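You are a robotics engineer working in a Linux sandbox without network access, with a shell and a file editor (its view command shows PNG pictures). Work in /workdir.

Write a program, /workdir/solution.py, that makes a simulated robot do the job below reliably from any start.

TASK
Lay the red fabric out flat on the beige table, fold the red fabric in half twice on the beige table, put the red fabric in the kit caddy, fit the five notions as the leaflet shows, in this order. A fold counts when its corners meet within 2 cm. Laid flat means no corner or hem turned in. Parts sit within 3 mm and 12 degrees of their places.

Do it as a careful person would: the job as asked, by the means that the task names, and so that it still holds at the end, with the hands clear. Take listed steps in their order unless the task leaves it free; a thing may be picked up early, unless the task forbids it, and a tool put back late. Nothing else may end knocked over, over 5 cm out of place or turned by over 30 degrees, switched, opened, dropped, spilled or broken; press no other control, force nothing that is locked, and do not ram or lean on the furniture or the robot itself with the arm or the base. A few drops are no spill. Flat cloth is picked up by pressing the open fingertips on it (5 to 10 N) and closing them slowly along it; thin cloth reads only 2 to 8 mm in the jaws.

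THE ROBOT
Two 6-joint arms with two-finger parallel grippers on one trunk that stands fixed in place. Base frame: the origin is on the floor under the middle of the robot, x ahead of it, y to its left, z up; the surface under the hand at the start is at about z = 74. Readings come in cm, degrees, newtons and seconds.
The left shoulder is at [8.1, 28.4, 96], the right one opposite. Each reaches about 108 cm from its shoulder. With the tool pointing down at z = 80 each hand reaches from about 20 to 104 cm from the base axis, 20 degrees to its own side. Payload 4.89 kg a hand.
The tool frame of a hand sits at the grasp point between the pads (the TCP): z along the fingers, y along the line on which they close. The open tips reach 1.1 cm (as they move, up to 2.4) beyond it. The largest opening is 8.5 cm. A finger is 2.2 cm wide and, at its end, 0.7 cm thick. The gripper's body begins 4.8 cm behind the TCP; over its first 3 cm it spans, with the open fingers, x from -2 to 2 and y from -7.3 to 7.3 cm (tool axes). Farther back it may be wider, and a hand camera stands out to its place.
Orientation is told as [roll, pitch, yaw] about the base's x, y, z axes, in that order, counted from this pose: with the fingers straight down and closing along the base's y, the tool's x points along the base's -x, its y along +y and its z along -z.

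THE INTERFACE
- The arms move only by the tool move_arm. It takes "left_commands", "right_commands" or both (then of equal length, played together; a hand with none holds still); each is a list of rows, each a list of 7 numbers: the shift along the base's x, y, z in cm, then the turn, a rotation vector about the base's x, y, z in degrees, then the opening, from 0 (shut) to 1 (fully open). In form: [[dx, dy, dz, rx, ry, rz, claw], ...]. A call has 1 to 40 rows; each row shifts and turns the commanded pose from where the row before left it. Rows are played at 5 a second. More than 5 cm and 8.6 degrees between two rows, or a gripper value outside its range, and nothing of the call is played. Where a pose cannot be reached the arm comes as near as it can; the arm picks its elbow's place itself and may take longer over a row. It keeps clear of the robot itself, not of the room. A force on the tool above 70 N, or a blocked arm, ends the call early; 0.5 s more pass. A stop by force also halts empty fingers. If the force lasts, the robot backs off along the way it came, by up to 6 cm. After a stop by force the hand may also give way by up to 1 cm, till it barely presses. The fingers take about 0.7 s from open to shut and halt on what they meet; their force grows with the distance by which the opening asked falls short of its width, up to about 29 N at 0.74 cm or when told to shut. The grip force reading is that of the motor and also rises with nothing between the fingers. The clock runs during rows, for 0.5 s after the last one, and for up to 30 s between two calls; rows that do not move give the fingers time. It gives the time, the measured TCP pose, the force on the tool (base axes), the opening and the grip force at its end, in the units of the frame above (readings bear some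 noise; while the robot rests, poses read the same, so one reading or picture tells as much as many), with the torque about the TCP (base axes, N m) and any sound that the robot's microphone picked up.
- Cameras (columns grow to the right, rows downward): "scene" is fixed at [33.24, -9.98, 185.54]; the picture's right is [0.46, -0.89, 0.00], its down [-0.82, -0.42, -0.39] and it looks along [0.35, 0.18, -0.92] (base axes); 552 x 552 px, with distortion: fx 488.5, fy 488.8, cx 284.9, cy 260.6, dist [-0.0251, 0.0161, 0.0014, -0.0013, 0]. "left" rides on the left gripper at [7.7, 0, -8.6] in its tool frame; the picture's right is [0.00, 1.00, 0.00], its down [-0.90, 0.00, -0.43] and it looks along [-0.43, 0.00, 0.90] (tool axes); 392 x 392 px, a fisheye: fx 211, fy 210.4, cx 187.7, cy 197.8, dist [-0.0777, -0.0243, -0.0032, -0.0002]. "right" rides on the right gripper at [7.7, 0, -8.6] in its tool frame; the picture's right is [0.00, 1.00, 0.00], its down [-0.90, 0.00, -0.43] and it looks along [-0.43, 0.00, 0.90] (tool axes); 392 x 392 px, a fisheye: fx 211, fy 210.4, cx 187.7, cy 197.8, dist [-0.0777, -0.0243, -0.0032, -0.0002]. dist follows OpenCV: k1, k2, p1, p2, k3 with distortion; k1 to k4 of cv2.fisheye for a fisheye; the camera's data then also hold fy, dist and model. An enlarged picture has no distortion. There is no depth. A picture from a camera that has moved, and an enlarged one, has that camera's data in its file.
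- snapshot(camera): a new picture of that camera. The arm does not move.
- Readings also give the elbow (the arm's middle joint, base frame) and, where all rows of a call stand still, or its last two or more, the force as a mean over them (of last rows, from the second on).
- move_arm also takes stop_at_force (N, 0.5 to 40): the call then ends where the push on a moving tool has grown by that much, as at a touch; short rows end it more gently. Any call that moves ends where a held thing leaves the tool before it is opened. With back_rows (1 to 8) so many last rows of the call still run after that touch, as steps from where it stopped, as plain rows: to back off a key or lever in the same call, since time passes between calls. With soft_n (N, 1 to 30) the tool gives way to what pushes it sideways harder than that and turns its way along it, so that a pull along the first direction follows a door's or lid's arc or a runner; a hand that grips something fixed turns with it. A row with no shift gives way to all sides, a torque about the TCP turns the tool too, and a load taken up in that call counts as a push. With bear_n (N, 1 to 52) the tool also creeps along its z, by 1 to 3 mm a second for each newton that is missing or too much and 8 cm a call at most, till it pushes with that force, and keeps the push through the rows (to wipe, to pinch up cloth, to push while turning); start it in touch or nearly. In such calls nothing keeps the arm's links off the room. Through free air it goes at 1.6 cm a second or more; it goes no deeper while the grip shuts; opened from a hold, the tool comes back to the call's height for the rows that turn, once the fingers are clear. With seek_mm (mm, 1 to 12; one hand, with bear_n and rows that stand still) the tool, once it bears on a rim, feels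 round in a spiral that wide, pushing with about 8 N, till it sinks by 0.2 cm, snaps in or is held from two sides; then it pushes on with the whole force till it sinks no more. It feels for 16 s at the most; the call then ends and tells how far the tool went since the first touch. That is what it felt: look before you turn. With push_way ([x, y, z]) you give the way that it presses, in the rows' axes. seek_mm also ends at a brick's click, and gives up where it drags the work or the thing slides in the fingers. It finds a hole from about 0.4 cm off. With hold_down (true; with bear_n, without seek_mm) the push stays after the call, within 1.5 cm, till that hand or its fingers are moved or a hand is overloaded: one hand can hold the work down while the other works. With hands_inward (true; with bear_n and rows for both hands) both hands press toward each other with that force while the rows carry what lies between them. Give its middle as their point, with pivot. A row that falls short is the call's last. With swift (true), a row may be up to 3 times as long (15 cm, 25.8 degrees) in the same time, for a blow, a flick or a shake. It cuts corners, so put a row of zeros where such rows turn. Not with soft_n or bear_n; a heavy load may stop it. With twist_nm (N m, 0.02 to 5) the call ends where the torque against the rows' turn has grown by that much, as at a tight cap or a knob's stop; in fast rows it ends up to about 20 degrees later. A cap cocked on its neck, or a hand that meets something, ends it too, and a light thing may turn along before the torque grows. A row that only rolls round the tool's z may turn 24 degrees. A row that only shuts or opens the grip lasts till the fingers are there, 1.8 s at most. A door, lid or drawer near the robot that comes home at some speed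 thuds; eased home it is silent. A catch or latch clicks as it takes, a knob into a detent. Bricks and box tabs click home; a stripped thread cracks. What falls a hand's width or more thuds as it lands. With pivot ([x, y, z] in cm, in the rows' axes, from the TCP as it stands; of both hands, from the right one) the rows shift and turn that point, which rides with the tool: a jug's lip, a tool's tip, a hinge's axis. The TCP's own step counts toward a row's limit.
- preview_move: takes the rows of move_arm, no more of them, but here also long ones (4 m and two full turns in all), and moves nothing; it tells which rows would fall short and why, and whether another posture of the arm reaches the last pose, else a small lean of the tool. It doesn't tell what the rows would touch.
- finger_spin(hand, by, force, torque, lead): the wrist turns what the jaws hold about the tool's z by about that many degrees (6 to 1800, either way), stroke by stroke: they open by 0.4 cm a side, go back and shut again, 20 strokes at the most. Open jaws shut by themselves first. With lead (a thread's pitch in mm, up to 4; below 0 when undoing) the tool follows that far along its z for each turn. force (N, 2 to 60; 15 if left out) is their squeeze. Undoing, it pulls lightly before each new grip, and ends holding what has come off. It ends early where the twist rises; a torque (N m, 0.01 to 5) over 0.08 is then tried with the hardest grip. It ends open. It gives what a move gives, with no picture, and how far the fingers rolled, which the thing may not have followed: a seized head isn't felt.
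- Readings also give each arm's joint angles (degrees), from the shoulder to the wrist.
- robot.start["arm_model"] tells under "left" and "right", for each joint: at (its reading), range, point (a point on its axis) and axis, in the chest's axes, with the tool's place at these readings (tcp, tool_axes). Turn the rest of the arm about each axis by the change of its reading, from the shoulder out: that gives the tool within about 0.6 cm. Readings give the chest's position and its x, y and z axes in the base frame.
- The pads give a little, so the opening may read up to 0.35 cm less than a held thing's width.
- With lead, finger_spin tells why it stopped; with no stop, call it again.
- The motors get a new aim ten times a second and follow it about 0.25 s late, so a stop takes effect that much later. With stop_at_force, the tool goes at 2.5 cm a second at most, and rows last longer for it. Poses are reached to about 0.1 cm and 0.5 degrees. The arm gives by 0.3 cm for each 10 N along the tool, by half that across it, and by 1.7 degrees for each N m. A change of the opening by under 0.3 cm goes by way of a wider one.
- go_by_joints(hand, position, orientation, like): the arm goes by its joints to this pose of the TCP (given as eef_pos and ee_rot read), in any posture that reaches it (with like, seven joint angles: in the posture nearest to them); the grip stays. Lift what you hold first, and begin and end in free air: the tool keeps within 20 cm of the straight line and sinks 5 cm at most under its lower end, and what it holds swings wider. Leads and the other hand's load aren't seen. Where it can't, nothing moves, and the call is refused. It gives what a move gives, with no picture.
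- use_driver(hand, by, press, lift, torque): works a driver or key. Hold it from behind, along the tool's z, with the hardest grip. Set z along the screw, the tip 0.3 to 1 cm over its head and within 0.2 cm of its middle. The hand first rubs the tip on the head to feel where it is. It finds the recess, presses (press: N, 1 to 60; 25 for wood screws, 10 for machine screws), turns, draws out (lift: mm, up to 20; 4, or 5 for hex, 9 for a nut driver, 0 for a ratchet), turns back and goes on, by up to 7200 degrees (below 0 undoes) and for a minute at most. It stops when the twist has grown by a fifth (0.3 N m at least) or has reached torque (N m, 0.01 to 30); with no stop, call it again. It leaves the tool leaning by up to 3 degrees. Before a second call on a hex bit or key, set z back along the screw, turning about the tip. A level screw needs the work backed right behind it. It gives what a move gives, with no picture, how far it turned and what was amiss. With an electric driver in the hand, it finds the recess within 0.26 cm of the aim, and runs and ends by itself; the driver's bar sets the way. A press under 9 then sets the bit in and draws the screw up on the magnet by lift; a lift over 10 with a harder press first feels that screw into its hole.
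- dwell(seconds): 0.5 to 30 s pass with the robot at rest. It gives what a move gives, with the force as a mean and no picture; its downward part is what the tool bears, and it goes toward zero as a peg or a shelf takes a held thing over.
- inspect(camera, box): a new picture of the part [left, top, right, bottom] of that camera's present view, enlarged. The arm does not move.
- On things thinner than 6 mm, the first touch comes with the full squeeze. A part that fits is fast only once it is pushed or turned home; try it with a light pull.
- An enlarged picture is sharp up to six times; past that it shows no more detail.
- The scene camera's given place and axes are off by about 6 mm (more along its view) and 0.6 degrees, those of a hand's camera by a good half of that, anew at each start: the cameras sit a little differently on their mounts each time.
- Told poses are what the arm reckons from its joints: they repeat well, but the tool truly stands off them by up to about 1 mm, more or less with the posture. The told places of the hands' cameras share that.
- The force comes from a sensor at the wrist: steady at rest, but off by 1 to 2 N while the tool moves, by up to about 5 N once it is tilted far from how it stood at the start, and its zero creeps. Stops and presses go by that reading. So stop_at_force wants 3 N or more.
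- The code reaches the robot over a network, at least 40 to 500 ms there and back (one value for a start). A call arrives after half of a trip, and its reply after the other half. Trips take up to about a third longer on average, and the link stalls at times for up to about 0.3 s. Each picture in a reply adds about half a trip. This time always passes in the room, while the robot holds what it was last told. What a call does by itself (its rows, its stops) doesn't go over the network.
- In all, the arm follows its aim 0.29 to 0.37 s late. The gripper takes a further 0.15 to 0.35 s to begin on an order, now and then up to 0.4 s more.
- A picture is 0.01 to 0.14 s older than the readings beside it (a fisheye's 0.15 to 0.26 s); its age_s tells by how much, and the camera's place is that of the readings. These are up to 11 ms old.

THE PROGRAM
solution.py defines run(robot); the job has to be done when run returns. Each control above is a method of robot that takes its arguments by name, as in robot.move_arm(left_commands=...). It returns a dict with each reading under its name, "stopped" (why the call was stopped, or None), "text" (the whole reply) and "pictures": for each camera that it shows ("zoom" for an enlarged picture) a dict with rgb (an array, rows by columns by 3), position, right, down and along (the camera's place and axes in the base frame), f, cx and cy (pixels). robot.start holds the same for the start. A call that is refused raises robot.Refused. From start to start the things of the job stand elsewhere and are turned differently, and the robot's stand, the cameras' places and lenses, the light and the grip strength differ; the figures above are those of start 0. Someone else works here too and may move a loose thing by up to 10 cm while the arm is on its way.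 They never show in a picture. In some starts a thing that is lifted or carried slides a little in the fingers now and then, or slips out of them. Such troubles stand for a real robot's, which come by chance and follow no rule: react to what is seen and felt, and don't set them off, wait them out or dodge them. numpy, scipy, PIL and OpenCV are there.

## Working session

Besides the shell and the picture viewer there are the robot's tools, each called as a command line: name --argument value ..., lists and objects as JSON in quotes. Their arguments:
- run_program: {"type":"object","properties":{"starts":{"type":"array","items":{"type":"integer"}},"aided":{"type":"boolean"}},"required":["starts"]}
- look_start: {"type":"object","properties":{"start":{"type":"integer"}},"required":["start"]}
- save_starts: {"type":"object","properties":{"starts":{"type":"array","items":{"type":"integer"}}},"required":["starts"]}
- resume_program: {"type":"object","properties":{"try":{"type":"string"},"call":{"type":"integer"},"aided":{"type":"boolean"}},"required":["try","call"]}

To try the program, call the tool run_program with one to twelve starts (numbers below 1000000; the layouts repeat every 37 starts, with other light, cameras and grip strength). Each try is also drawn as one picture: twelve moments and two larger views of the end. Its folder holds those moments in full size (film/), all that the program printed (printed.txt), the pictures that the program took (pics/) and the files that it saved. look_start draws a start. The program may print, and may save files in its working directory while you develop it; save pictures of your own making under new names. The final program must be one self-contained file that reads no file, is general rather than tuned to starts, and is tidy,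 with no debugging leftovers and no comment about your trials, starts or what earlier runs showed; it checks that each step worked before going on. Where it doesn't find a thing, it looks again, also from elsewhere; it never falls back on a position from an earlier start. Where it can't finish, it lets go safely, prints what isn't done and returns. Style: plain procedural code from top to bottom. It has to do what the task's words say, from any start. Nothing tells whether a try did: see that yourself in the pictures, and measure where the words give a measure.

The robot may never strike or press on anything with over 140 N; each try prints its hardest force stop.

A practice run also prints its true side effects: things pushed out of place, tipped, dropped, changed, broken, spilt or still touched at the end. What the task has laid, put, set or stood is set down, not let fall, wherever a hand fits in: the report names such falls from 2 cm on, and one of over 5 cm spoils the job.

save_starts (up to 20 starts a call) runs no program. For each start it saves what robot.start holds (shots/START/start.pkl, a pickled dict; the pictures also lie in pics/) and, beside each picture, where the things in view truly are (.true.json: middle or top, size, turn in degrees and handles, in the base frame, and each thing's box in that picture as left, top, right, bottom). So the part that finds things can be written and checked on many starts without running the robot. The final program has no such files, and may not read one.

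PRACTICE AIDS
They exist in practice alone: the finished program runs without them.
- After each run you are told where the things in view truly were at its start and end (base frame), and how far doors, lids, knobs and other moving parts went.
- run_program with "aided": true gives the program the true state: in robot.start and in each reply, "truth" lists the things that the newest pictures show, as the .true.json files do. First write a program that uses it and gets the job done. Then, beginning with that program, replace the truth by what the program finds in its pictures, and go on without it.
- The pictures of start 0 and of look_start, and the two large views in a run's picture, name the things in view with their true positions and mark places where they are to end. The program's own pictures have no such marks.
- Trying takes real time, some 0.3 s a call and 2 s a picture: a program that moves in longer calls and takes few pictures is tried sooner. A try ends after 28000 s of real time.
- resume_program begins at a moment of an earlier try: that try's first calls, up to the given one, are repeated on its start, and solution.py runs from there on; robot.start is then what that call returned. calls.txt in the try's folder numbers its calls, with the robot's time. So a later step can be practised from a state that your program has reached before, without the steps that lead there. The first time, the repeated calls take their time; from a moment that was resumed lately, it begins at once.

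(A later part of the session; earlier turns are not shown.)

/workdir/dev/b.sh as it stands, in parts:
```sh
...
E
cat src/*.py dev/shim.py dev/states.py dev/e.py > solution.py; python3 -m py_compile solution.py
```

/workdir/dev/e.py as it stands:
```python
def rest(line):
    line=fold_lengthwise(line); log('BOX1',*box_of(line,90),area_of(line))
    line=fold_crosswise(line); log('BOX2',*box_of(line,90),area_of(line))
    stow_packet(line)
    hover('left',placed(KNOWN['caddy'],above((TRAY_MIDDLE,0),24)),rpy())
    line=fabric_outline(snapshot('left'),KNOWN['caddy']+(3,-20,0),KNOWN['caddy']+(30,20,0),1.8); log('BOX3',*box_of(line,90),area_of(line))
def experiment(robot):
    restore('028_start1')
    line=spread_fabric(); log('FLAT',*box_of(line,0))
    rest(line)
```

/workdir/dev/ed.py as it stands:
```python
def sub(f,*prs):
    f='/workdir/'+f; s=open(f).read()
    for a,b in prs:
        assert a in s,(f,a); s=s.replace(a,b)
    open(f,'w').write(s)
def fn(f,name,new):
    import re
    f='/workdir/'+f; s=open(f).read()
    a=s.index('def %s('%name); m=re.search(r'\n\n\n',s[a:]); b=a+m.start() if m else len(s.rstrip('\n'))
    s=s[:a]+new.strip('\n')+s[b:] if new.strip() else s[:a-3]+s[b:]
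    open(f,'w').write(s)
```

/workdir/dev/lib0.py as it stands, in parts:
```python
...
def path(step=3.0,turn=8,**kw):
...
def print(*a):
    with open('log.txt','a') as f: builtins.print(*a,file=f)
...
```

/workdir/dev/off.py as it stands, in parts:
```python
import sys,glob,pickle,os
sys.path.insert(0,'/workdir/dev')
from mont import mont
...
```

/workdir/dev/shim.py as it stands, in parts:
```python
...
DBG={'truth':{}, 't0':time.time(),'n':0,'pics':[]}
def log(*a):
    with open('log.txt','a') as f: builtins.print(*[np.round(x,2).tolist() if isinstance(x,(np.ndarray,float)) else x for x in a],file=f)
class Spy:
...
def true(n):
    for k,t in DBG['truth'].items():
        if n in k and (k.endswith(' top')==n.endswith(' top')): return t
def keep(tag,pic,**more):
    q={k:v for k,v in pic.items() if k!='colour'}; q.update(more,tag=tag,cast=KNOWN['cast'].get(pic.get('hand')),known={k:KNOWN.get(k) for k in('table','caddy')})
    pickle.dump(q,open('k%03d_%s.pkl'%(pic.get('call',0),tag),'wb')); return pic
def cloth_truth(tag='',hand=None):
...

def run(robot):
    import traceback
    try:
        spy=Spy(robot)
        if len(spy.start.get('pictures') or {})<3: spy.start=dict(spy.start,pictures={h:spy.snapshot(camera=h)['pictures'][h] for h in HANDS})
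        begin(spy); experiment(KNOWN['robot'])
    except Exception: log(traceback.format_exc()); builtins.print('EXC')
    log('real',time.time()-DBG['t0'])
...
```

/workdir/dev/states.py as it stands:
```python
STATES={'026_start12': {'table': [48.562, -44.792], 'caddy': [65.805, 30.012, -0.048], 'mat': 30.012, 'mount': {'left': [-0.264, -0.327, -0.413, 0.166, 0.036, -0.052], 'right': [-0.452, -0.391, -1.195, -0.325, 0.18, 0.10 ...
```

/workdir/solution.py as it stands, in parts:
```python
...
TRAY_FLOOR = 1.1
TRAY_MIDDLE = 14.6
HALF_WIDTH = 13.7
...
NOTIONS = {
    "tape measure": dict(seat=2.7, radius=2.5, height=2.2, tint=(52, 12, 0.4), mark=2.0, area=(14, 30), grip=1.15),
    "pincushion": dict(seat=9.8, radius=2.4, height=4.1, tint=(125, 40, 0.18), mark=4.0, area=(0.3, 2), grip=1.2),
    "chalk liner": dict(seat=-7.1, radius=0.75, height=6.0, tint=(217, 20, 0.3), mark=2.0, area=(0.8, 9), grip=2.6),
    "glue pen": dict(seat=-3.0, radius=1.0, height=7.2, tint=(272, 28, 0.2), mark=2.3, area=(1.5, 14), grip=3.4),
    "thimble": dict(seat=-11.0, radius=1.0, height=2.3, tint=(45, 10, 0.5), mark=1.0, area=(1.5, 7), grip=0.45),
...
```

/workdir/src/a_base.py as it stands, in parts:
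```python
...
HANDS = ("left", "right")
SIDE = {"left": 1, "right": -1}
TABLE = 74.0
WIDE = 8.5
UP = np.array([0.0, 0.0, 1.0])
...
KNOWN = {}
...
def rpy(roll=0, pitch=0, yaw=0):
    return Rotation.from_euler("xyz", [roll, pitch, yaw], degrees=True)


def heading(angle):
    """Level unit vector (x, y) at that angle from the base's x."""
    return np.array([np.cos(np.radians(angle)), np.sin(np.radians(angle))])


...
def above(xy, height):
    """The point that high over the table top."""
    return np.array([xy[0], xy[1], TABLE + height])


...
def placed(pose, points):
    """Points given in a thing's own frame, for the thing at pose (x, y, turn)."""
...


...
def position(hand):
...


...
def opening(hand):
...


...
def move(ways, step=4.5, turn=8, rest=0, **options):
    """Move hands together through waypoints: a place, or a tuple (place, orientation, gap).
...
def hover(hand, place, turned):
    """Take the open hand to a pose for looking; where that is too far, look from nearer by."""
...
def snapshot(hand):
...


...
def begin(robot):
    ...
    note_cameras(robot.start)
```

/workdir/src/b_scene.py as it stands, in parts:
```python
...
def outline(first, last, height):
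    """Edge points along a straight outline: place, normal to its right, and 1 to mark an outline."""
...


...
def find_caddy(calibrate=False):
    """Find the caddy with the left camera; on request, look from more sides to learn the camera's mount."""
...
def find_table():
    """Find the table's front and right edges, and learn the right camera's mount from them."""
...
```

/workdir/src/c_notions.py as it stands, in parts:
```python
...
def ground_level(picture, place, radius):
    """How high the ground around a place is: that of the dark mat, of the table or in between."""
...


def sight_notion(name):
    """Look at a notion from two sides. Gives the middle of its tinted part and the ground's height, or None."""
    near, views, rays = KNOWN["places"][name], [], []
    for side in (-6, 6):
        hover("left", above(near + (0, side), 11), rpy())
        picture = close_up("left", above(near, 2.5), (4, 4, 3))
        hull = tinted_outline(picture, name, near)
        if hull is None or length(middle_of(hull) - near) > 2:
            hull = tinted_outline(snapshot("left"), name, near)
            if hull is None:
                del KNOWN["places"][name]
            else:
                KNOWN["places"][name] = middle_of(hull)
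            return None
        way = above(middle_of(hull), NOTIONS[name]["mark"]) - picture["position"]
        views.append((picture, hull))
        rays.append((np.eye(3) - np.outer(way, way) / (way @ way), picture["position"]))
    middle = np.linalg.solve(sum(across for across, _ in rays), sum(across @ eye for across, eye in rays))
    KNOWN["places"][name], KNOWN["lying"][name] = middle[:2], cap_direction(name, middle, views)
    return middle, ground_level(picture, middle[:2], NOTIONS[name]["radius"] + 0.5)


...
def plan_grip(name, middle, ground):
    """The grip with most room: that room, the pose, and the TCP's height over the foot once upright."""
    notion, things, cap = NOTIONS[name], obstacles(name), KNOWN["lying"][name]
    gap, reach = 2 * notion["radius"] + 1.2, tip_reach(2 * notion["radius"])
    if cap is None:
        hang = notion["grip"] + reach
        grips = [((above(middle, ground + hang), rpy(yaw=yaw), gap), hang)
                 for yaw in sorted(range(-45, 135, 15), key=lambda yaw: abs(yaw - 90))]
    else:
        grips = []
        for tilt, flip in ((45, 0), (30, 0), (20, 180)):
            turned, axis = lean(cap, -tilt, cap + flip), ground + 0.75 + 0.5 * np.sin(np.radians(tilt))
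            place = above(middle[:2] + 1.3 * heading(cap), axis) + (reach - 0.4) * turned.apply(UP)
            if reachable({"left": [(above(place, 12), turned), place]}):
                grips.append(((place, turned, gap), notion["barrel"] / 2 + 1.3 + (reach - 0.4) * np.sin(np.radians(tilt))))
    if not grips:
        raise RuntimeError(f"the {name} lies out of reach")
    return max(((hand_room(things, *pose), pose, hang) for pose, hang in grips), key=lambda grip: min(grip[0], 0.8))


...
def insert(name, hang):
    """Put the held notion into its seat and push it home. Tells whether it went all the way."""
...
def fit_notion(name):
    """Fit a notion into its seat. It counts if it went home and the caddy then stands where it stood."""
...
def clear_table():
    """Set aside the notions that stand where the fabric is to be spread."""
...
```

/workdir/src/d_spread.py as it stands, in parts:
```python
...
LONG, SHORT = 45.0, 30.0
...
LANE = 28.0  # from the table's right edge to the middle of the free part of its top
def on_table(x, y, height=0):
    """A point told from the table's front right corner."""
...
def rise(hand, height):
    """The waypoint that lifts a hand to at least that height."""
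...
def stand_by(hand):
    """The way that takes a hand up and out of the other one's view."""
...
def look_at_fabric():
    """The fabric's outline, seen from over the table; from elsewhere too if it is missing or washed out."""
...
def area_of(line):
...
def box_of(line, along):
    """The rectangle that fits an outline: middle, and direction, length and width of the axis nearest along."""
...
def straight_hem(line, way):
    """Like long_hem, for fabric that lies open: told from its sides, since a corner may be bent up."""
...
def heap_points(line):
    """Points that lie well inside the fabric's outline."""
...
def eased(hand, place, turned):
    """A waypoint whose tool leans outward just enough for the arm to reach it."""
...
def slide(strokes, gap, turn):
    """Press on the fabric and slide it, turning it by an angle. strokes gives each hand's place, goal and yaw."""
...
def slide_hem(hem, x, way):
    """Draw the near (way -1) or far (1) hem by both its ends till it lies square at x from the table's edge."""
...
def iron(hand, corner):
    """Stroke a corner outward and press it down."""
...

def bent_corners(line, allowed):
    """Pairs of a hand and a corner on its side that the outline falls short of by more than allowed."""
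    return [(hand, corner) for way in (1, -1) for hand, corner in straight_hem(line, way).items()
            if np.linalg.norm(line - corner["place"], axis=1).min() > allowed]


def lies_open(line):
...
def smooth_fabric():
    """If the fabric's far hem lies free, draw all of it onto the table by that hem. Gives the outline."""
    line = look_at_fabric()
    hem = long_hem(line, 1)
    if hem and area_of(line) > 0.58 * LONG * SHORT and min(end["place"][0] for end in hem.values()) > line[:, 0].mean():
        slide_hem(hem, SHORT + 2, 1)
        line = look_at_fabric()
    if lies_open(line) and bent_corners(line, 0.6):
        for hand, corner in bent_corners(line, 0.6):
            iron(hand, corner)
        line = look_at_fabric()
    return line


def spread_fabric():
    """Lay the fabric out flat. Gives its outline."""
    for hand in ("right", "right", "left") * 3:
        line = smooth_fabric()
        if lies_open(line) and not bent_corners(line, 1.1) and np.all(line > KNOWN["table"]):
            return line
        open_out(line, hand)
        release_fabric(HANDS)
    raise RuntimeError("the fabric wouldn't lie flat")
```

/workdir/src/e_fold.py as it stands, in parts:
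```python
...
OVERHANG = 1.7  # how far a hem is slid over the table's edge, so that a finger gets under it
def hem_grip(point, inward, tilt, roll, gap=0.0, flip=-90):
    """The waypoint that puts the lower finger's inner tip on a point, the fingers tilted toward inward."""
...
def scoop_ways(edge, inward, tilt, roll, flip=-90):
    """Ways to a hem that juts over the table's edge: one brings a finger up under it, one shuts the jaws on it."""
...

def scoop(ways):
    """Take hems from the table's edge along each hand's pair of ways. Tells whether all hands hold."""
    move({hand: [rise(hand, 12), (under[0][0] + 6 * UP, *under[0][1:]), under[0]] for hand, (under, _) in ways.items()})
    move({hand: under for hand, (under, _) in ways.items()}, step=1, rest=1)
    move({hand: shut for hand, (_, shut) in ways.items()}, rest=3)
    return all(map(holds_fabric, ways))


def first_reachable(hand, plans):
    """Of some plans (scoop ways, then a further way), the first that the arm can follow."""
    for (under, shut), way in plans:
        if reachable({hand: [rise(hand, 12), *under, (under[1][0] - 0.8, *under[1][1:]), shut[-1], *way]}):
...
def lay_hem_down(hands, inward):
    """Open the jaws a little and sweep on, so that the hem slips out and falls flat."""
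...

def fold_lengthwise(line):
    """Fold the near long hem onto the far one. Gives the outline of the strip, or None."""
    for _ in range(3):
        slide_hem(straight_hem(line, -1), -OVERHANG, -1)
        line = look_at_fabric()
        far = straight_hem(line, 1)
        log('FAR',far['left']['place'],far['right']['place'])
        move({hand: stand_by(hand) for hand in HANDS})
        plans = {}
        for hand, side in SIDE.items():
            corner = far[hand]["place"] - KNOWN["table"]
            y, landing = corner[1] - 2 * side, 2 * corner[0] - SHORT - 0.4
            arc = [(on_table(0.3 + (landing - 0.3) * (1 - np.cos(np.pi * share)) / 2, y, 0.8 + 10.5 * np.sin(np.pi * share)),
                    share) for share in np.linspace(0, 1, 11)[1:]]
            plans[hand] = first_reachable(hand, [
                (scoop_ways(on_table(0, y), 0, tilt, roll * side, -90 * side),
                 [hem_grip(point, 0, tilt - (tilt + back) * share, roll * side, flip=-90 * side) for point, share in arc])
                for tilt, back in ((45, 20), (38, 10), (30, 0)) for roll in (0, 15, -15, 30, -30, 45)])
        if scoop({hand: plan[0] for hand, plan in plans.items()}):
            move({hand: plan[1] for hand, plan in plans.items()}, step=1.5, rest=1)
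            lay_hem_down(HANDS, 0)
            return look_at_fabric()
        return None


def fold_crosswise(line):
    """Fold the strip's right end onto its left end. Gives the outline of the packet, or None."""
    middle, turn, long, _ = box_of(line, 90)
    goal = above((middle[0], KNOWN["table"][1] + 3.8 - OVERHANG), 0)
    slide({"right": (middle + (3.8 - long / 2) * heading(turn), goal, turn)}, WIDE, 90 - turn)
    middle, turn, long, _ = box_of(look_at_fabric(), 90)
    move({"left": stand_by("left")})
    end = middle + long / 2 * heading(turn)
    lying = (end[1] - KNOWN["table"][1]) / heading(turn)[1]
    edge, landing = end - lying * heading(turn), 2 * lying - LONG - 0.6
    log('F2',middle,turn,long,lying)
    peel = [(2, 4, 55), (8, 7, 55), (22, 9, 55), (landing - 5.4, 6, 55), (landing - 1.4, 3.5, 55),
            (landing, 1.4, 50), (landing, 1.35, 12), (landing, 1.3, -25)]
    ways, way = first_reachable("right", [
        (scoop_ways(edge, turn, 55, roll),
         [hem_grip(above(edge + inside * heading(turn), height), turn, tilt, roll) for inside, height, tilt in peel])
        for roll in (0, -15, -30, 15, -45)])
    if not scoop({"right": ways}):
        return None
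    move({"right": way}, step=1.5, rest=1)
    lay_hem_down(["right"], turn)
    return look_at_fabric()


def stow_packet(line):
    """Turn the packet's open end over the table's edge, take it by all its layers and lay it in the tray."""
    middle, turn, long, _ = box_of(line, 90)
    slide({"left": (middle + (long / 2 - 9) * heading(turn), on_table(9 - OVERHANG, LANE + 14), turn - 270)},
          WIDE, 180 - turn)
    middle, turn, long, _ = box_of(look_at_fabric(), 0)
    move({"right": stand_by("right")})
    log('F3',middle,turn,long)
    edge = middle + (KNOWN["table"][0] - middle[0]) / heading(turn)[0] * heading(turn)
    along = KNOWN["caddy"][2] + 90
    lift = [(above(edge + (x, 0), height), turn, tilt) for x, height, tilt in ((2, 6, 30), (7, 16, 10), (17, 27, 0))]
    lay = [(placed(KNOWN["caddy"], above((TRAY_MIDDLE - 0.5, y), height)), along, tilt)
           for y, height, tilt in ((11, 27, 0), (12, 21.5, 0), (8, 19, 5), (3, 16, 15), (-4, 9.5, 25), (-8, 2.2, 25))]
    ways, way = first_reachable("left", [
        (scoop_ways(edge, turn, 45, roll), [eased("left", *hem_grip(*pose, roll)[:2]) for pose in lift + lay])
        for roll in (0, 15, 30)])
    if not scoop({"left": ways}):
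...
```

```bash
cd /workdir && python3 - <<'E'
import sys
sys.path.insert(0,'/workdir/dev')
from ed import sub,fn
sub('src/c_notions.py',('ground + 0.75 + 0.5','ground + 0.85 + 0.5'),
('''    return middle, ground_level(picture, middle[:2], NOTIONS[name]["radius"] + 0.5)''',
'''    foot = middle[2] - TABLE - NOTIONS[name]["mark" if KNOWN["lying"][name] is None else "radius"]
    return middle, foot if foot > 1 else ground_level(picture, middle[:2], NOTIONS[name]["radius"] + 0.5)'''))
fn('src/e_fold.py','scoop','''
def scoop(ways):
    """Take hems from the table's edge along each hand's pair of ways; unless all hands hold, back out again."""
    move({hand: [rise(hand, 12), (under[0][0] + 6 * UP, *under[0][1:]), under[0]] for hand, (under, _) in ways.items()})
    move({hand: under for hand, (under, _) in ways.items()}, step=1, rest=1)
    move({hand: shut for hand, (_, shut) in ways.items()}, rest=3)
    if all(map(holds_fabric, ways)):
        return True
    move({hand: [*shut[::-1], (), (), under[0]] for hand, (under, shut) in ways.items()}, step=1)
    return False
''')
fn('src/e_fold.py','fold_lengthwise','''
def fold_lengthwise(line):
    """Fold the near long hem onto the far one. Gives the fabric's outline afterward."""
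    deep = box_of(line, 0)[2]
    slide_hem(straight_hem(line, -1), -OVERHANG, -1)
    line = look_at_fabric()
    move({hand: stand_by(hand) for hand in HANDS})
    plans = {}
    for hand, side in SIDE.items():
        corner = straight_hem(line, 1)[hand]["place"] - KNOWN["table"]
        overhang = deep - corner[0]
        if abs(overhang - OVERHANG) > 0.8:
            return line
        y, landing = corner[1] - 2 * side, corner[0] - overhang - 1.3
        arc = [(on_table(0.3 + (landing - 0.3) * np.sin(np.pi / 2 * share) ** 2, y, 0.8 + 10.5 * np.sin(np.pi * share)),
                share) for share in np.linspace(0, 1, 11)[1:]]
        plans[hand] = first_reachable(hand, [
            (scoop_ways(on_table(0, y), 0, tilt, roll * side, -90 * side),
             [hem_grip(point, 0, tilt - (tilt + back) * share, roll * side, flip=-90 * side) for point, share in arc])
            for tilt, back in ((45, 20), (38, 10), (30, 0)) for roll in (0, 15, -15, 30, -30, 45)])
    if scoop({hand: plan[0] for hand, plan in plans.items()}):
        move({hand: plan[1] for hand, plan in plans.items()}, step=1.5, rest=1)
        lay_hem_down(HANDS, 0)
    return look_at_fabric()
''')
fn('src/e_fold.py','fold_crosswise','''
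def fold_crosswise(line):
    """Fold the strip's right end onto its left end. Gives the fabric's outline afterward."""
    middle, turn, long, _ = box_of(line, 90)
    goal = above((middle[0], KNOWN["table"][1] + 3.8 - OVERHANG), 0)
    slide({"right": (middle + (3.8 - long / 2) * heading(turn), goal, turn)}, WIDE, 90 - turn)
    line = look_at_fabric()
    middle, turn, long, _ = box_of(line, 90)
    end = middle + long / 2 * heading(turn)
    lying = (end[1] - KNOWN["table"][1]) / heading(turn)[1]
    if abs(long - lying - OVERHANG) > 0.8:
        return line
    move({"left": stand_by("left")})
    edge, landing = end - lying * heading(turn), lying - OVERHANG - 0.7
    peel = [(2, 4, 55), (8, 7, 55), (22, 9, 55), (landing - 5.4, 6, 55), (landing - 1.4, 3.5, 55),
            (landing, 1.4, 50), (landing, 1.35, 12), (landing, 1.3, -25)]
    ways, way = first_reachable("right", [
        (scoop_ways(edge, turn, 55, roll),
         [hem_grip(above(edge + inside * heading(turn), height), turn, tilt, roll) for inside, height, tilt in peel])
        for roll in (0, -15, -30, 15, -45)])
    if scoop({"right": ways}):
        move({"right": way}, step=1.5, rest=1)
        lay_hem_down(["right"], turn)
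    return look_at_fabric()


def has_size(line, long, wide):
    """Whether the fabric's layers lie on each other: it covers a rectangle of that size and hardly more."""
    turn = box_of(line, 90)[1]
    excess = np.ptp(line @ np.transpose([heading(turn), heading(turn + 90)]), axis=0) - (long, wide)
    return -1.5 < excess[0] < 2 and -1.2 < excess[1] < 1.5 and area_of(line) > 0.9 * long * wide


def fold_fabric():
    """Lay the fabric flat and fold it in half twice, beginning anew if a fold is untidy. Gives its outline."""
    for _ in range(5):
        line = fold_lengthwise(spread_fabric())
        for _ in range(3):
            if has_size(line, LONG, SHORT / 2):
                line = fold_crosswise(line)
                if has_size(line, LONG / 2, SHORT / 2):
                    return line
    raise RuntimeError("the folds wouldn't come out even")
''')
fn('src/e_fold.py','stow_packet','''
def take_packet(line, open_end):
    """Turn the packet's open end over the table's edge and grip all its layers. Gives its way into the tray."""
    middle, turn, long, _ = box_of(line, open_end)
    slide({"left": (middle + (long / 2 - 9) * heading(turn), on_table(9 - OVERHANG, LANE + 14), turn - 270)},
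          WIDE, 180 - turn)
    middle, turn, _, _ = box_of(look_at_fabric(), 0)
    move({"right": stand_by("right")})
    edge = middle + (KNOWN["table"][0] - middle[0]) / heading(turn)[0] * heading(turn)
    lift = [(above(edge + (x, 0), height), turn, tilt) for x, height, tilt in ((2, 6, 30), (7, 16, 10), (17, 27, 0))]
    lay = [(placed(KNOWN["caddy"], above((TRAY_MIDDLE - 0.5, y), height)), KNOWN["caddy"][2] + 90, tilt)
           for y, height, tilt in ((11, 27, 0), (12, 21.5, 0), (8, 19, 5), (3, 16, 15), (-4, 9.5, 25), (-8, 2.2, 25))]
    ways, way = first_reachable("left", [
        (scoop_ways(edge, turn, 45, roll), [eased("left", *hem_grip(*pose, roll)[:2]) for pose in lift + lay])
        for roll in (0, 15, 30)])
    return way if scoop({"left": ways}) else None


def lies_in_tray():
    tray = placed(KNOWN["caddy"], above((TRAY_MIDDLE, 0), TRAY_FLOOR))
    hover("left", tray + (6, 0, 22), rpy())
    line = fabric_outline(snapshot("left"), tray - (13, 25, 0), tray + (20, 25, 0), TRAY_FLOOR + 0.7)
    axes = np.transpose([heading(KNOWN["caddy"][2]), heading(KNOWN["caddy"][2] + 90)])
    return line is not None and np.all(abs((line - tray[:2]) @ axes) < (10.5, HALF_WIDTH))


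def stow_packet(line):
    """Lay the folded fabric in the caddy's tray."""
    find_caddy()
    way = take_packet(line, 90) or take_packet(look_at_fabric(), 180) or take_packet(look_at_fabric(), 180)
    if not way:
        raise RuntimeError("the folded fabric couldn't be picked up")
    move({"left": way}, step=1.5, rest=1)
    move({"left": [(None, None, 2.1)]}, rest=3)
    back = heading(KNOWN["caddy"][2] - 90)
    move({"left": [position("left") + [*(far * back), up] for far, up in ((1.5, 0.7), (2.8, 3), (3, 10))]}, step=1)
    if not lies_in_tray():
        raise RuntimeError("the fabric doesn't lie in the tray")
''')
fn('src/d_spread.py','bent_corners','''
def corners_out(line):
    """Whether the outline reaches into all four corners of its rectangle."""
    corners = [corner["place"] for way in (1, -1) for corner in straight_hem(line, way).values()]
    return all(np.linalg.norm(line - corner, axis=1).min() < 1.1 for corner in corners)
''')
sub('src/d_spread.py',('''    if lies_open(line) and bent_corners(line, 0.6):
        for hand, corner in bent_corners(line, 0.6):
            iron(hand, corner)
''','''    if lies_open(line):
        for hand in reversed(HANDS):
            for way in (1, -1):
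                iron(hand, straight_hem(line, way)[hand])
'''),('not bent_corners(line, 1.1)','corners_out(line)'))
open('src/f_run.py','w').write('''

# ---------------------------------------------------------------- the job

def get_ready():
    """Find the caddy, the table and the fabric, and make room for spreading it."""
    find_caddy(calibrate=True)
    KNOWN["mat"] = KNOWN["caddy"][1]
    move({"left": [(above(KNOWN["caddy"], 30), rpy())]})
    find_table()
    KNOWN["heap"] = heap_points(look_at_fabric())
    move({"right": stand_by("right")})
    clear_table()
    KNOWN["heap"] = []


def withdraw():
    """Set down whatever a hand still holds, and lift both hands clear."""
    for hand in HANDS:
        try:
            if KNOWN["gap"][hand] == 0 and opening(hand) > 0.06:
                move({hand: [above(position(hand), 3)]}, step=0.5, stop_at_force=4)
                move({hand: [(None, None, opening(hand) + 1.5)]}, rest=3)
            move({hand: [rise(hand, 25)]}, step=2)
        except (RuntimeError, KNOWN["robot"].Refused) as trouble:
            print(f"The {hand} hand isn't clear: {trouble}.")


def run(robot):
    begin(robot)
    to_do = ["lay the fabric flat and fold it twice", "put it in the caddy", *(f"fit the {name}" for name in NOTIONS)]
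    try:
        get_ready()
        packet = fold_fabric()
        to_do.pop(0)
        stow_packet(packet)
        to_do.pop(0)
        for name in NOTIONS:
            fit_notion(name)
            to_do.pop(0)
        print("The fabric is folded and in the caddy, and the five notions are fitted.")
    except (RuntimeError, robot.Refused) as trouble:
        print(f"Stopped, as {trouble}. Not done: {', '.join(to_do)}.")
    withdraw()
''')
s=open('dev/shim.py').read()
a=s.index('def run(robot):')
s=s[:a]+'''_run=run
def run(robot):
    import traceback
    try:
        spy=Spy(robot)
        if len(spy.start.get('pictures') or {})<3: spy.start=dict(spy.start,pictures={h:spy.snapshot(camera=h)['pictures'][h] for h in HANDS})
        begin(spy); experiment(KNOWN['robot'])
    except Exception: log(traceback.format_exc()); builtins.print('EXC')
    log('real',time.time()-DBG['t0'],'sim',KNOWN['readings']['time_s'])
_fo=fabric_outline
def fabric_outline(picture,*a,**k):
    line=_fo(picture,*a,**k); keep('fab',picture,line=line); cloth_truth('look#%d area %.0f'%(DBG['n'],area_of(line) if line is not None else 0)); return line
def brief(x):
    if isinstance(x,np.ndarray): return np.round(x,2).tolist() if x.size<7 else '..'
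    if isinstance(x,(float,np.floating)): return round(float(x),2)
    if isinstance(x,(tuple,list)): return [brief(v) for v in x] if len(x)<5 else '..'
    if isinstance(x,dict): return {k:brief(v) for k,v in x.items()} if len(x)<4 else '..'
    if isinstance(x,Rotation): return np.round(x.as_euler('xyz',degrees=True)).tolist()
    if isinstance(x,np.bool_): return bool(x)
    return x
def traced(name,after=None):
    f=globals()[name]
    def g(*a,**k):
        r=f(*a,**k); more=''
        try: more=brief(after(r,*a)) if after else ''
        except Exception as e: more='-'
        log('>',name,'#%d t%.0f'%(DBG['n'],KNOWN['readings']['time_s']),*[brief(x) for x in a],'->',brief(r),more); return r
    globals()[name]=g
def _size(r,line,*a):
    t=box_of(line,90)[1]; return [np.ptp(line@np.transpose([heading(t),heading(t+90)]),axis=0),box_of(line,90)[1:],area_of(line)]
def _tn(r,name,*a): t=true(name); return [r[0]-t['centre'],t['tilt']]
for n in 'pinch hang_between_hands reach_long_hem scoop set_aside stand_up fit_notion lies_in_tray'.split(): traced(n)
traced('has_size',_size); traced('spread_fabric',lambda r:box_of(r,0)); traced('sight_notion',lambda r,n:[*_tn(r,n),KNOWN['lying'][n]])
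traced('plan_grip'); traced('insert',lambda r,n,h:[position('left')[2]-TABLE-h,opening('left')])
traced('find_caddy',lambda r,*a:KNOWN['caddy']-[*true('kit caddy')['centre'][:2],0])
def state():
    log('STATE',repr({k:({a:np.round(b,3).tolist() for a,b in KNOWN[k].items()} if isinstance(KNOWN[k],dict) else np.round(KNOWN[k],3).tolist()) for k in('table','caddy','mat','mount','places','cast')}))
traced('get_ready',lambda r:state())
def restore(start):
    for k,v in STATES[start].items(): KNOWN[k]={a:np.array(b) for a,b in v.items()} if isinstance(v,dict) else np.array(v)
    for h in HANDS:
        if opening(h)<1.2: KNOWN['gap'][h]=0
def guarded(f,*a):
    import traceback
    try: return f(*a)
    except Exception:
        log(traceback.format_exc()); builtins.print('EXC'); withdraw()
'''
open('dev/shim.py','w').write(s)
open('dev/e.py','w').write('''def experiment(robot):
    get_ready()
    for n in NOTIONS: guarded(fit_notion,n)
    withdraw()
''')
E
bash dev/b.sh
```

```text
(no output)
```

run_program --starts '[3,5,7,13,19,11]' --aided true

```text
start 3: the program ran to its end; ended at 778 s after 564 calls; force stops 0; side effects: none; picture: runs/033_start3/film.png
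truly, at the start (base frame, cm): red fabric middle [64.8, -15.5, 76.2], its own corners [[72.5, -21.1, 74.3], [65.8, -5.2, 74.6], [66.6, -17.5, 78.7], [63.0, -31.8, 74.1]], 21% lying open; beige table top [86.5, 22.0, 74.0], turned 90.0 degrees; kit caddy top [75.3, 25.0, 75.1], turned -90.0 degrees; fabric glue pen middle [50.3, 44.6, 75.0], turned -166.0 degrees; round tape measure middle [50.8, 30.8, 75.4], turned -90.0 degrees; brass thimble middle [52.3, 47.8, 75.1], turned 164.0 degrees; pincushion middle [50.8, 17.9, 76.3], turned -90.0 degrees; chalk liner middle [52.9, 0.9, 77.0], turned 167.0 degrees; black class mat middle [66.0, 25.0, 74.1], turned -90.0 degrees; kit caddy middle [71.2, 25.0, 76.0], turned -90.0 degrees
truly, at the end (base frame, cm): red fabric middle [64.8, -15.5, 76.2], its own corners [[72.5, -21.1, 74.3], [65.8, -5.2, 74.6], [66.6, -17.5, 78.7], [63.0, -31.8, 74.1]], 21% lying open; beige table top [86.5, 22.0, 74.0], turned 90.0 degrees; kit caddy top [75.3, 25.0, 75.1], turned -90.0 degrees; fabric glue pen middle [60.6, 22.0, 78.7], turned 147.0 degrees; round tape measure middle [50.5, 30.9, 75.4], turned -106.0 degrees; brass thimble middle [60.6, 13.9, 77.3], turned 157.0 degrees; pincushion middle [50.5, 17.0, 76.3], turned -105.0 degrees; chalk liner middle [60.6, 17.8, 78.1], turned 152.0 degrees; black class mat middle [66.0, 25.0, 74.1], turned -90.0 degrees; kit caddy middle [71.2, 25.0, 76.0], turned -90.0 degrees
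EXC
EXC

start 5: the program ran to its end; ended at 155 s after 174 calls; force stops 0; side effects: none; picture: runs/033_start5/film.png
truly, at the start (base frame, cm): red fabric middle [72.8, 0.6, 76.4], its own corners [[78.7, -5.5, 74.7], [77.2, 11.6, 74.3], [72.8, -5.3, 79.0], [64.8, -12.8, 74.1]], 20% lying open; beige table top [96.5, 37.0, 74.0], turned 90.0 degrees; kit caddy top [85.3, 40.0, 75.1], turned -90.0 degrees; fabric glue pen middle [58.1, 21.1, 75.0], turned -176.0 degrees; round tape measure middle [58.9, 53.8, 75.4], turned -94.0 degrees; brass thimble middle [74.1, 58.0, 75.1], turned 150.0 degrees; pincushion middle [66.5, 9.0, 76.0], turned 58.0 degrees; chalk liner middle [60.4, 38.7, 77.3], turned -69.0 degrees; black class mat middle [76.0, 40.0, 74.1], turned -90.0 degrees; kit caddy middle [81.2, 40.0, 76.0], turned -90.0 degrees
truly, at the end (base frame, cm): red fabric middle [72.8, 0.6, 76.4], its own corners [[78.7, -5.5, 74.7], [77.2, 11.6, 74.3], [72.8, -5.3, 79.0], [64.8, -12.8, 74.1]], 20% lying open; beige table top [96.5, 37.0, 74.0], turned 90.0 degrees; kit caddy top [85.3, 40.0, 75.1], turned -90.0 degrees; fabric glue pen middle [58.1, 21.1, 75.0], turned -176.0 degrees; round tape measure middle [58.9, 53.8, 75.4], turned -94.0 degrees; brass thimble middle [74.1, 58.0, 75.1], turned 150.0 degrees; pincushion middle [66.5, 9.0, 76.0], turned 58.0 degrees; chalk liner middle [60.4, 38.7, 77.3], turned -69.0 degrees; kit caddy middle [81.2, 40.0, 76.0], turned -90.0 degrees; black class mat middle [76.0, 40.0, 74.1], turned -90.0 degrees
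EXC

start 7: the program ran to its end; ended at 1243 s after 838 calls; force stops 0; side effects: none; picture: runs/033_start7/film.png
truly, at the start (base frame, cm): red fabric middle [68.1, -12.9, 76.4], its own corners [[74.7, -16.6, 76.0], [67.2, -3.0, 74.8], [70.3, -15.9, 79.8], [68.1, -28.7, 74.1]], 18% lying open; beige table top [96.5, 27.0, 74.0], turned 90.0 degrees; kit caddy top [85.3, 30.0, 75.1], turned -90.0 degrees; fabric glue pen middle [61.8, 48.6, 75.0], turned 0.0 degrees; round tape measure middle [68.9, 8.6, 75.1], turned 121.0 degrees; brass thimble middle [62.5, 34.4, 75.4], turned -14.0 degrees; pincushion middle [59.9, 18.4, 76.3], turned 143.0 degrees; chalk liner middle [56.8, 30.7, 77.3], turned -24.0 degrees; black class mat middle [76.0, 30.0, 74.1], turned -90.0 degrees; kit caddy middle [81.2, 30.0, 76.0], turned -90.0 degrees
truly, at the end (base frame, cm): red fabric middle [68.1, -12.9, 76.4], its own corners [[74.7, -16.6, 76.0], [67.2, -3.0, 74.8], [70.3, -15.9, 79.8], [68.1, -28.7, 74.1]], 18% lying open; beige table top [96.5, 27.0, 74.0], turned 90.0 degrees; kit caddy top [85.4, 30.0, 75.1], turned -90.0 degrees; fabric glue pen middle [70.6, 26.9, 78.7], turned -159.0 degrees; round tape measure middle [61.6, 39.8, 75.4], turned -149.0 degrees; brass thimble middle [62.5, 32.1, 75.4], turned -23.0 degrees; pincushion middle [59.9, 18.4, 76.3], turned 143.0 degrees; chalk liner middle [58.5, 28.1, 77.3], turned -115.0 degrees; black class mat middle [76.0, 30.0, 74.1], turned -90.0 degrees; kit caddy middle [81.2, 30.0, 76.0], turned -90.0 degrees
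EXC
EXC
EXC
EXC

start 13: the program ran to its end; ended at 1302 s after 826 calls; force stops 0; side effects: none; picture: runs/033_start13/film.png
truly, at the start (base frame, cm): red fabric middle [56.7, -12.3, 76.4], its own corners [[63.1, -17.4, 76.3], [56.0, -0.3, 74.8], [60.0, -13.4, 79.8], [53.1, -27.8, 74.1]], 19% lying open; beige table top [81.5, 27.0, 74.0], turned 90.0 degrees; kit caddy top [70.3, 30.0, 75.1], turned -90.0 degrees; fabric glue pen middle [40.5, 33.5, 77.9], turned -2.0 degrees; round tape measure middle [45.1, 13.5, 75.3], turned 48.0 degrees; brass thimble middle [48.2, 30.8, 75.4], turned 158.0 degrees; pincushion middle [47.2, 37.1, 76.3], turned 103.0 degrees; chalk liner middle [58.3, 53.5, 77.0], turned -129.0 degrees; black class mat middle [61.0, 30.0, 74.1], turned -90.0 degrees; kit caddy middle [66.2, 30.0, 76.0], turned -90.0 degrees
truly, at the end (base frame, cm): red fabric middle [56.7, -12.3, 76.4], its own corners [[63.1, -17.4, 76.3], [56.0, -0.3, 74.8], [60.0, -13.4, 79.8], [53.1, -27.8, 74.1]], 19% lying open; beige table top [81.5, 27.0, 74.0], turned 90.0 degrees; kit caddy top [70.4, 30.0, 75.1], turned -90.0 degrees; fabric glue pen middle [40.5, 33.5, 77.9], turned -2.0 degrees; round tape measure middle [45.5, 20.2, 75.4], turned 150.0 degrees; brass thimble middle [47.4, 29.9, 75.4], turned 37.0 degrees; pincushion middle [45.5, 38.1, 76.3], turned -26.0 degrees; chalk liner middle [55.6, 22.8, 78.1], turned -128.0 degrees; black class mat middle [61.0, 30.0, 74.1], turned -90.0 degrees; kit caddy middle [66.2, 30.0, 76.0], turned -90.0 degrees
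EXC
EXC
EXC
EXC

start 19: the program ran to its end; ended at 1105 s after 898 calls; force stops 0; side effects: none; picture: runs/033_start19/film.png
truly, at the start (base frame, cm): red fabric middle [67.3, -19.6, 76.2], its own corners [[74.5, -24.1, 75.7], [63.4, -9.4, 75.4], [68.3, -22.7, 78.7], [67.7, -35.6, 74.1]], 19% lying open; beige table top [86.5, 22.0, 74.0], turned 90.0 degrees; kit caddy top [75.3, 25.0, 75.1], turned -90.0 degrees; fabric glue pen middle [47.7, 25.4, 77.9], turned 9.0 degrees; round tape measure middle [59.5, 1.3, 75.1], turned -128.0 degrees; brass thimble middle [44.4, 18.9, 75.3], turned 121.0 degrees; pincushion middle [53.5, 44.7, 76.0], turned -54.0 degrees; chalk liner middle [47.9, 31.5, 77.3], turned -148.0 degrees; kit caddy middle [71.2, 25.0, 76.0], turned -90.0 degrees; black class mat middle [66.0, 25.0, 74.1], turned -90.0 degrees
truly, at the end (base frame, cm): red fabric middle [67.3, -19.6, 76.2], its own corners [[74.5, -24.1, 75.7], [63.4, -9.4, 75.4], [68.3, -22.7, 78.7], [67.7, -35.6, 74.1]], 19% lying open; beige table top [86.5, 22.0, 74.0], turned 90.0 degrees; kit caddy top [75.4, 25.0, 75.1], turned -90.0 degrees; fabric glue pen middle [48.5, 25.0, 77.9], turned 38.0 degrees; round tape measure middle [50.5, 15.1, 75.4], turned -82.0 degrees; brass thimble middle [52.6, 29.2, 75.4], turned 128.0 degrees; pincushion middle [60.6, 34.9, 77.1], turned -54.0 degrees; chalk liner middle [48.5, 32.9, 77.3], turned 168.0 degrees; black class mat middle [66.0, 25.0, 74.1], turned -90.0 degrees; kit caddy middle [71.2, 25.0, 76.0], turned -90.0 degrees
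EXC
EXC
EXC
EXC

start 11: the program ran to its end; ended at 510 s after 376 calls; force stops 0; side effects: none; picture: runs/033_start11/film.png
truly, at the start (base frame, cm): red fabric middle [65.9, -4.6, 76.5], its own corners [[71.4, -10.1, 74.9], [70.6, 6.9, 76.3], [69.0, -8.9, 77.1], [58.1, -18.8, 74.1]], 19% lying open; beige table top [91.5, 32.0, 74.0], turned 90.0 degrees; kit caddy top [80.3, 35.0, 75.1], turned -90.0 degrees; fabric glue pen middle [63.6, 54.7, 77.6], turned -39.0 degrees; round tape measure middle [62.7, 61.7, 75.1], turned -21.0 degrees; brass thimble middle [50.5, 37.8, 75.4], turned 105.0 degrees; pincushion middle [51.1, 27.0, 76.3], turned -139.0 degrees; chalk liner middle [64.1, 13.6, 77.0], turned 80.0 degrees; black class mat middle [71.0, 35.0, 74.1], turned -90.0 degrees; kit caddy middle [76.2, 35.0, 76.0], turned -90.0 degrees
truly, at the end (base frame, cm): red fabric middle [65.9, -4.6, 76.5], its own corners [[71.4, -10.1, 74.9], [70.6, 6.9, 76.3], [69.0, -8.9, 77.1], [58.1, -18.8, 74.1]], 19% lying open; beige table top [91.5, 32.0, 74.0], turned 90.0 degrees; kit caddy top [80.6, 35.0, 75.1], turned -90.0 degrees; fabric glue pen middle [65.9, 32.1, 78.7], turned -35.0 degrees; round tape measure middle [65.9, 37.7, 76.2], turned -22.0 degrees; brass thimble middle [65.8, 24.1, 77.3], turned 112.0 degrees; pincushion middle [66.0, 44.7, 77.1], turned -79.0 degrees; chalk liner middle [57.5, 28.8, 77.3], turned 51.0 degrees; black class mat middle [71.0, 35.0, 74.1], turned -90.0 degrees; kit caddy middle [76.4, 35.0, 76.0], turned -90.0 degrees
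EXC
```

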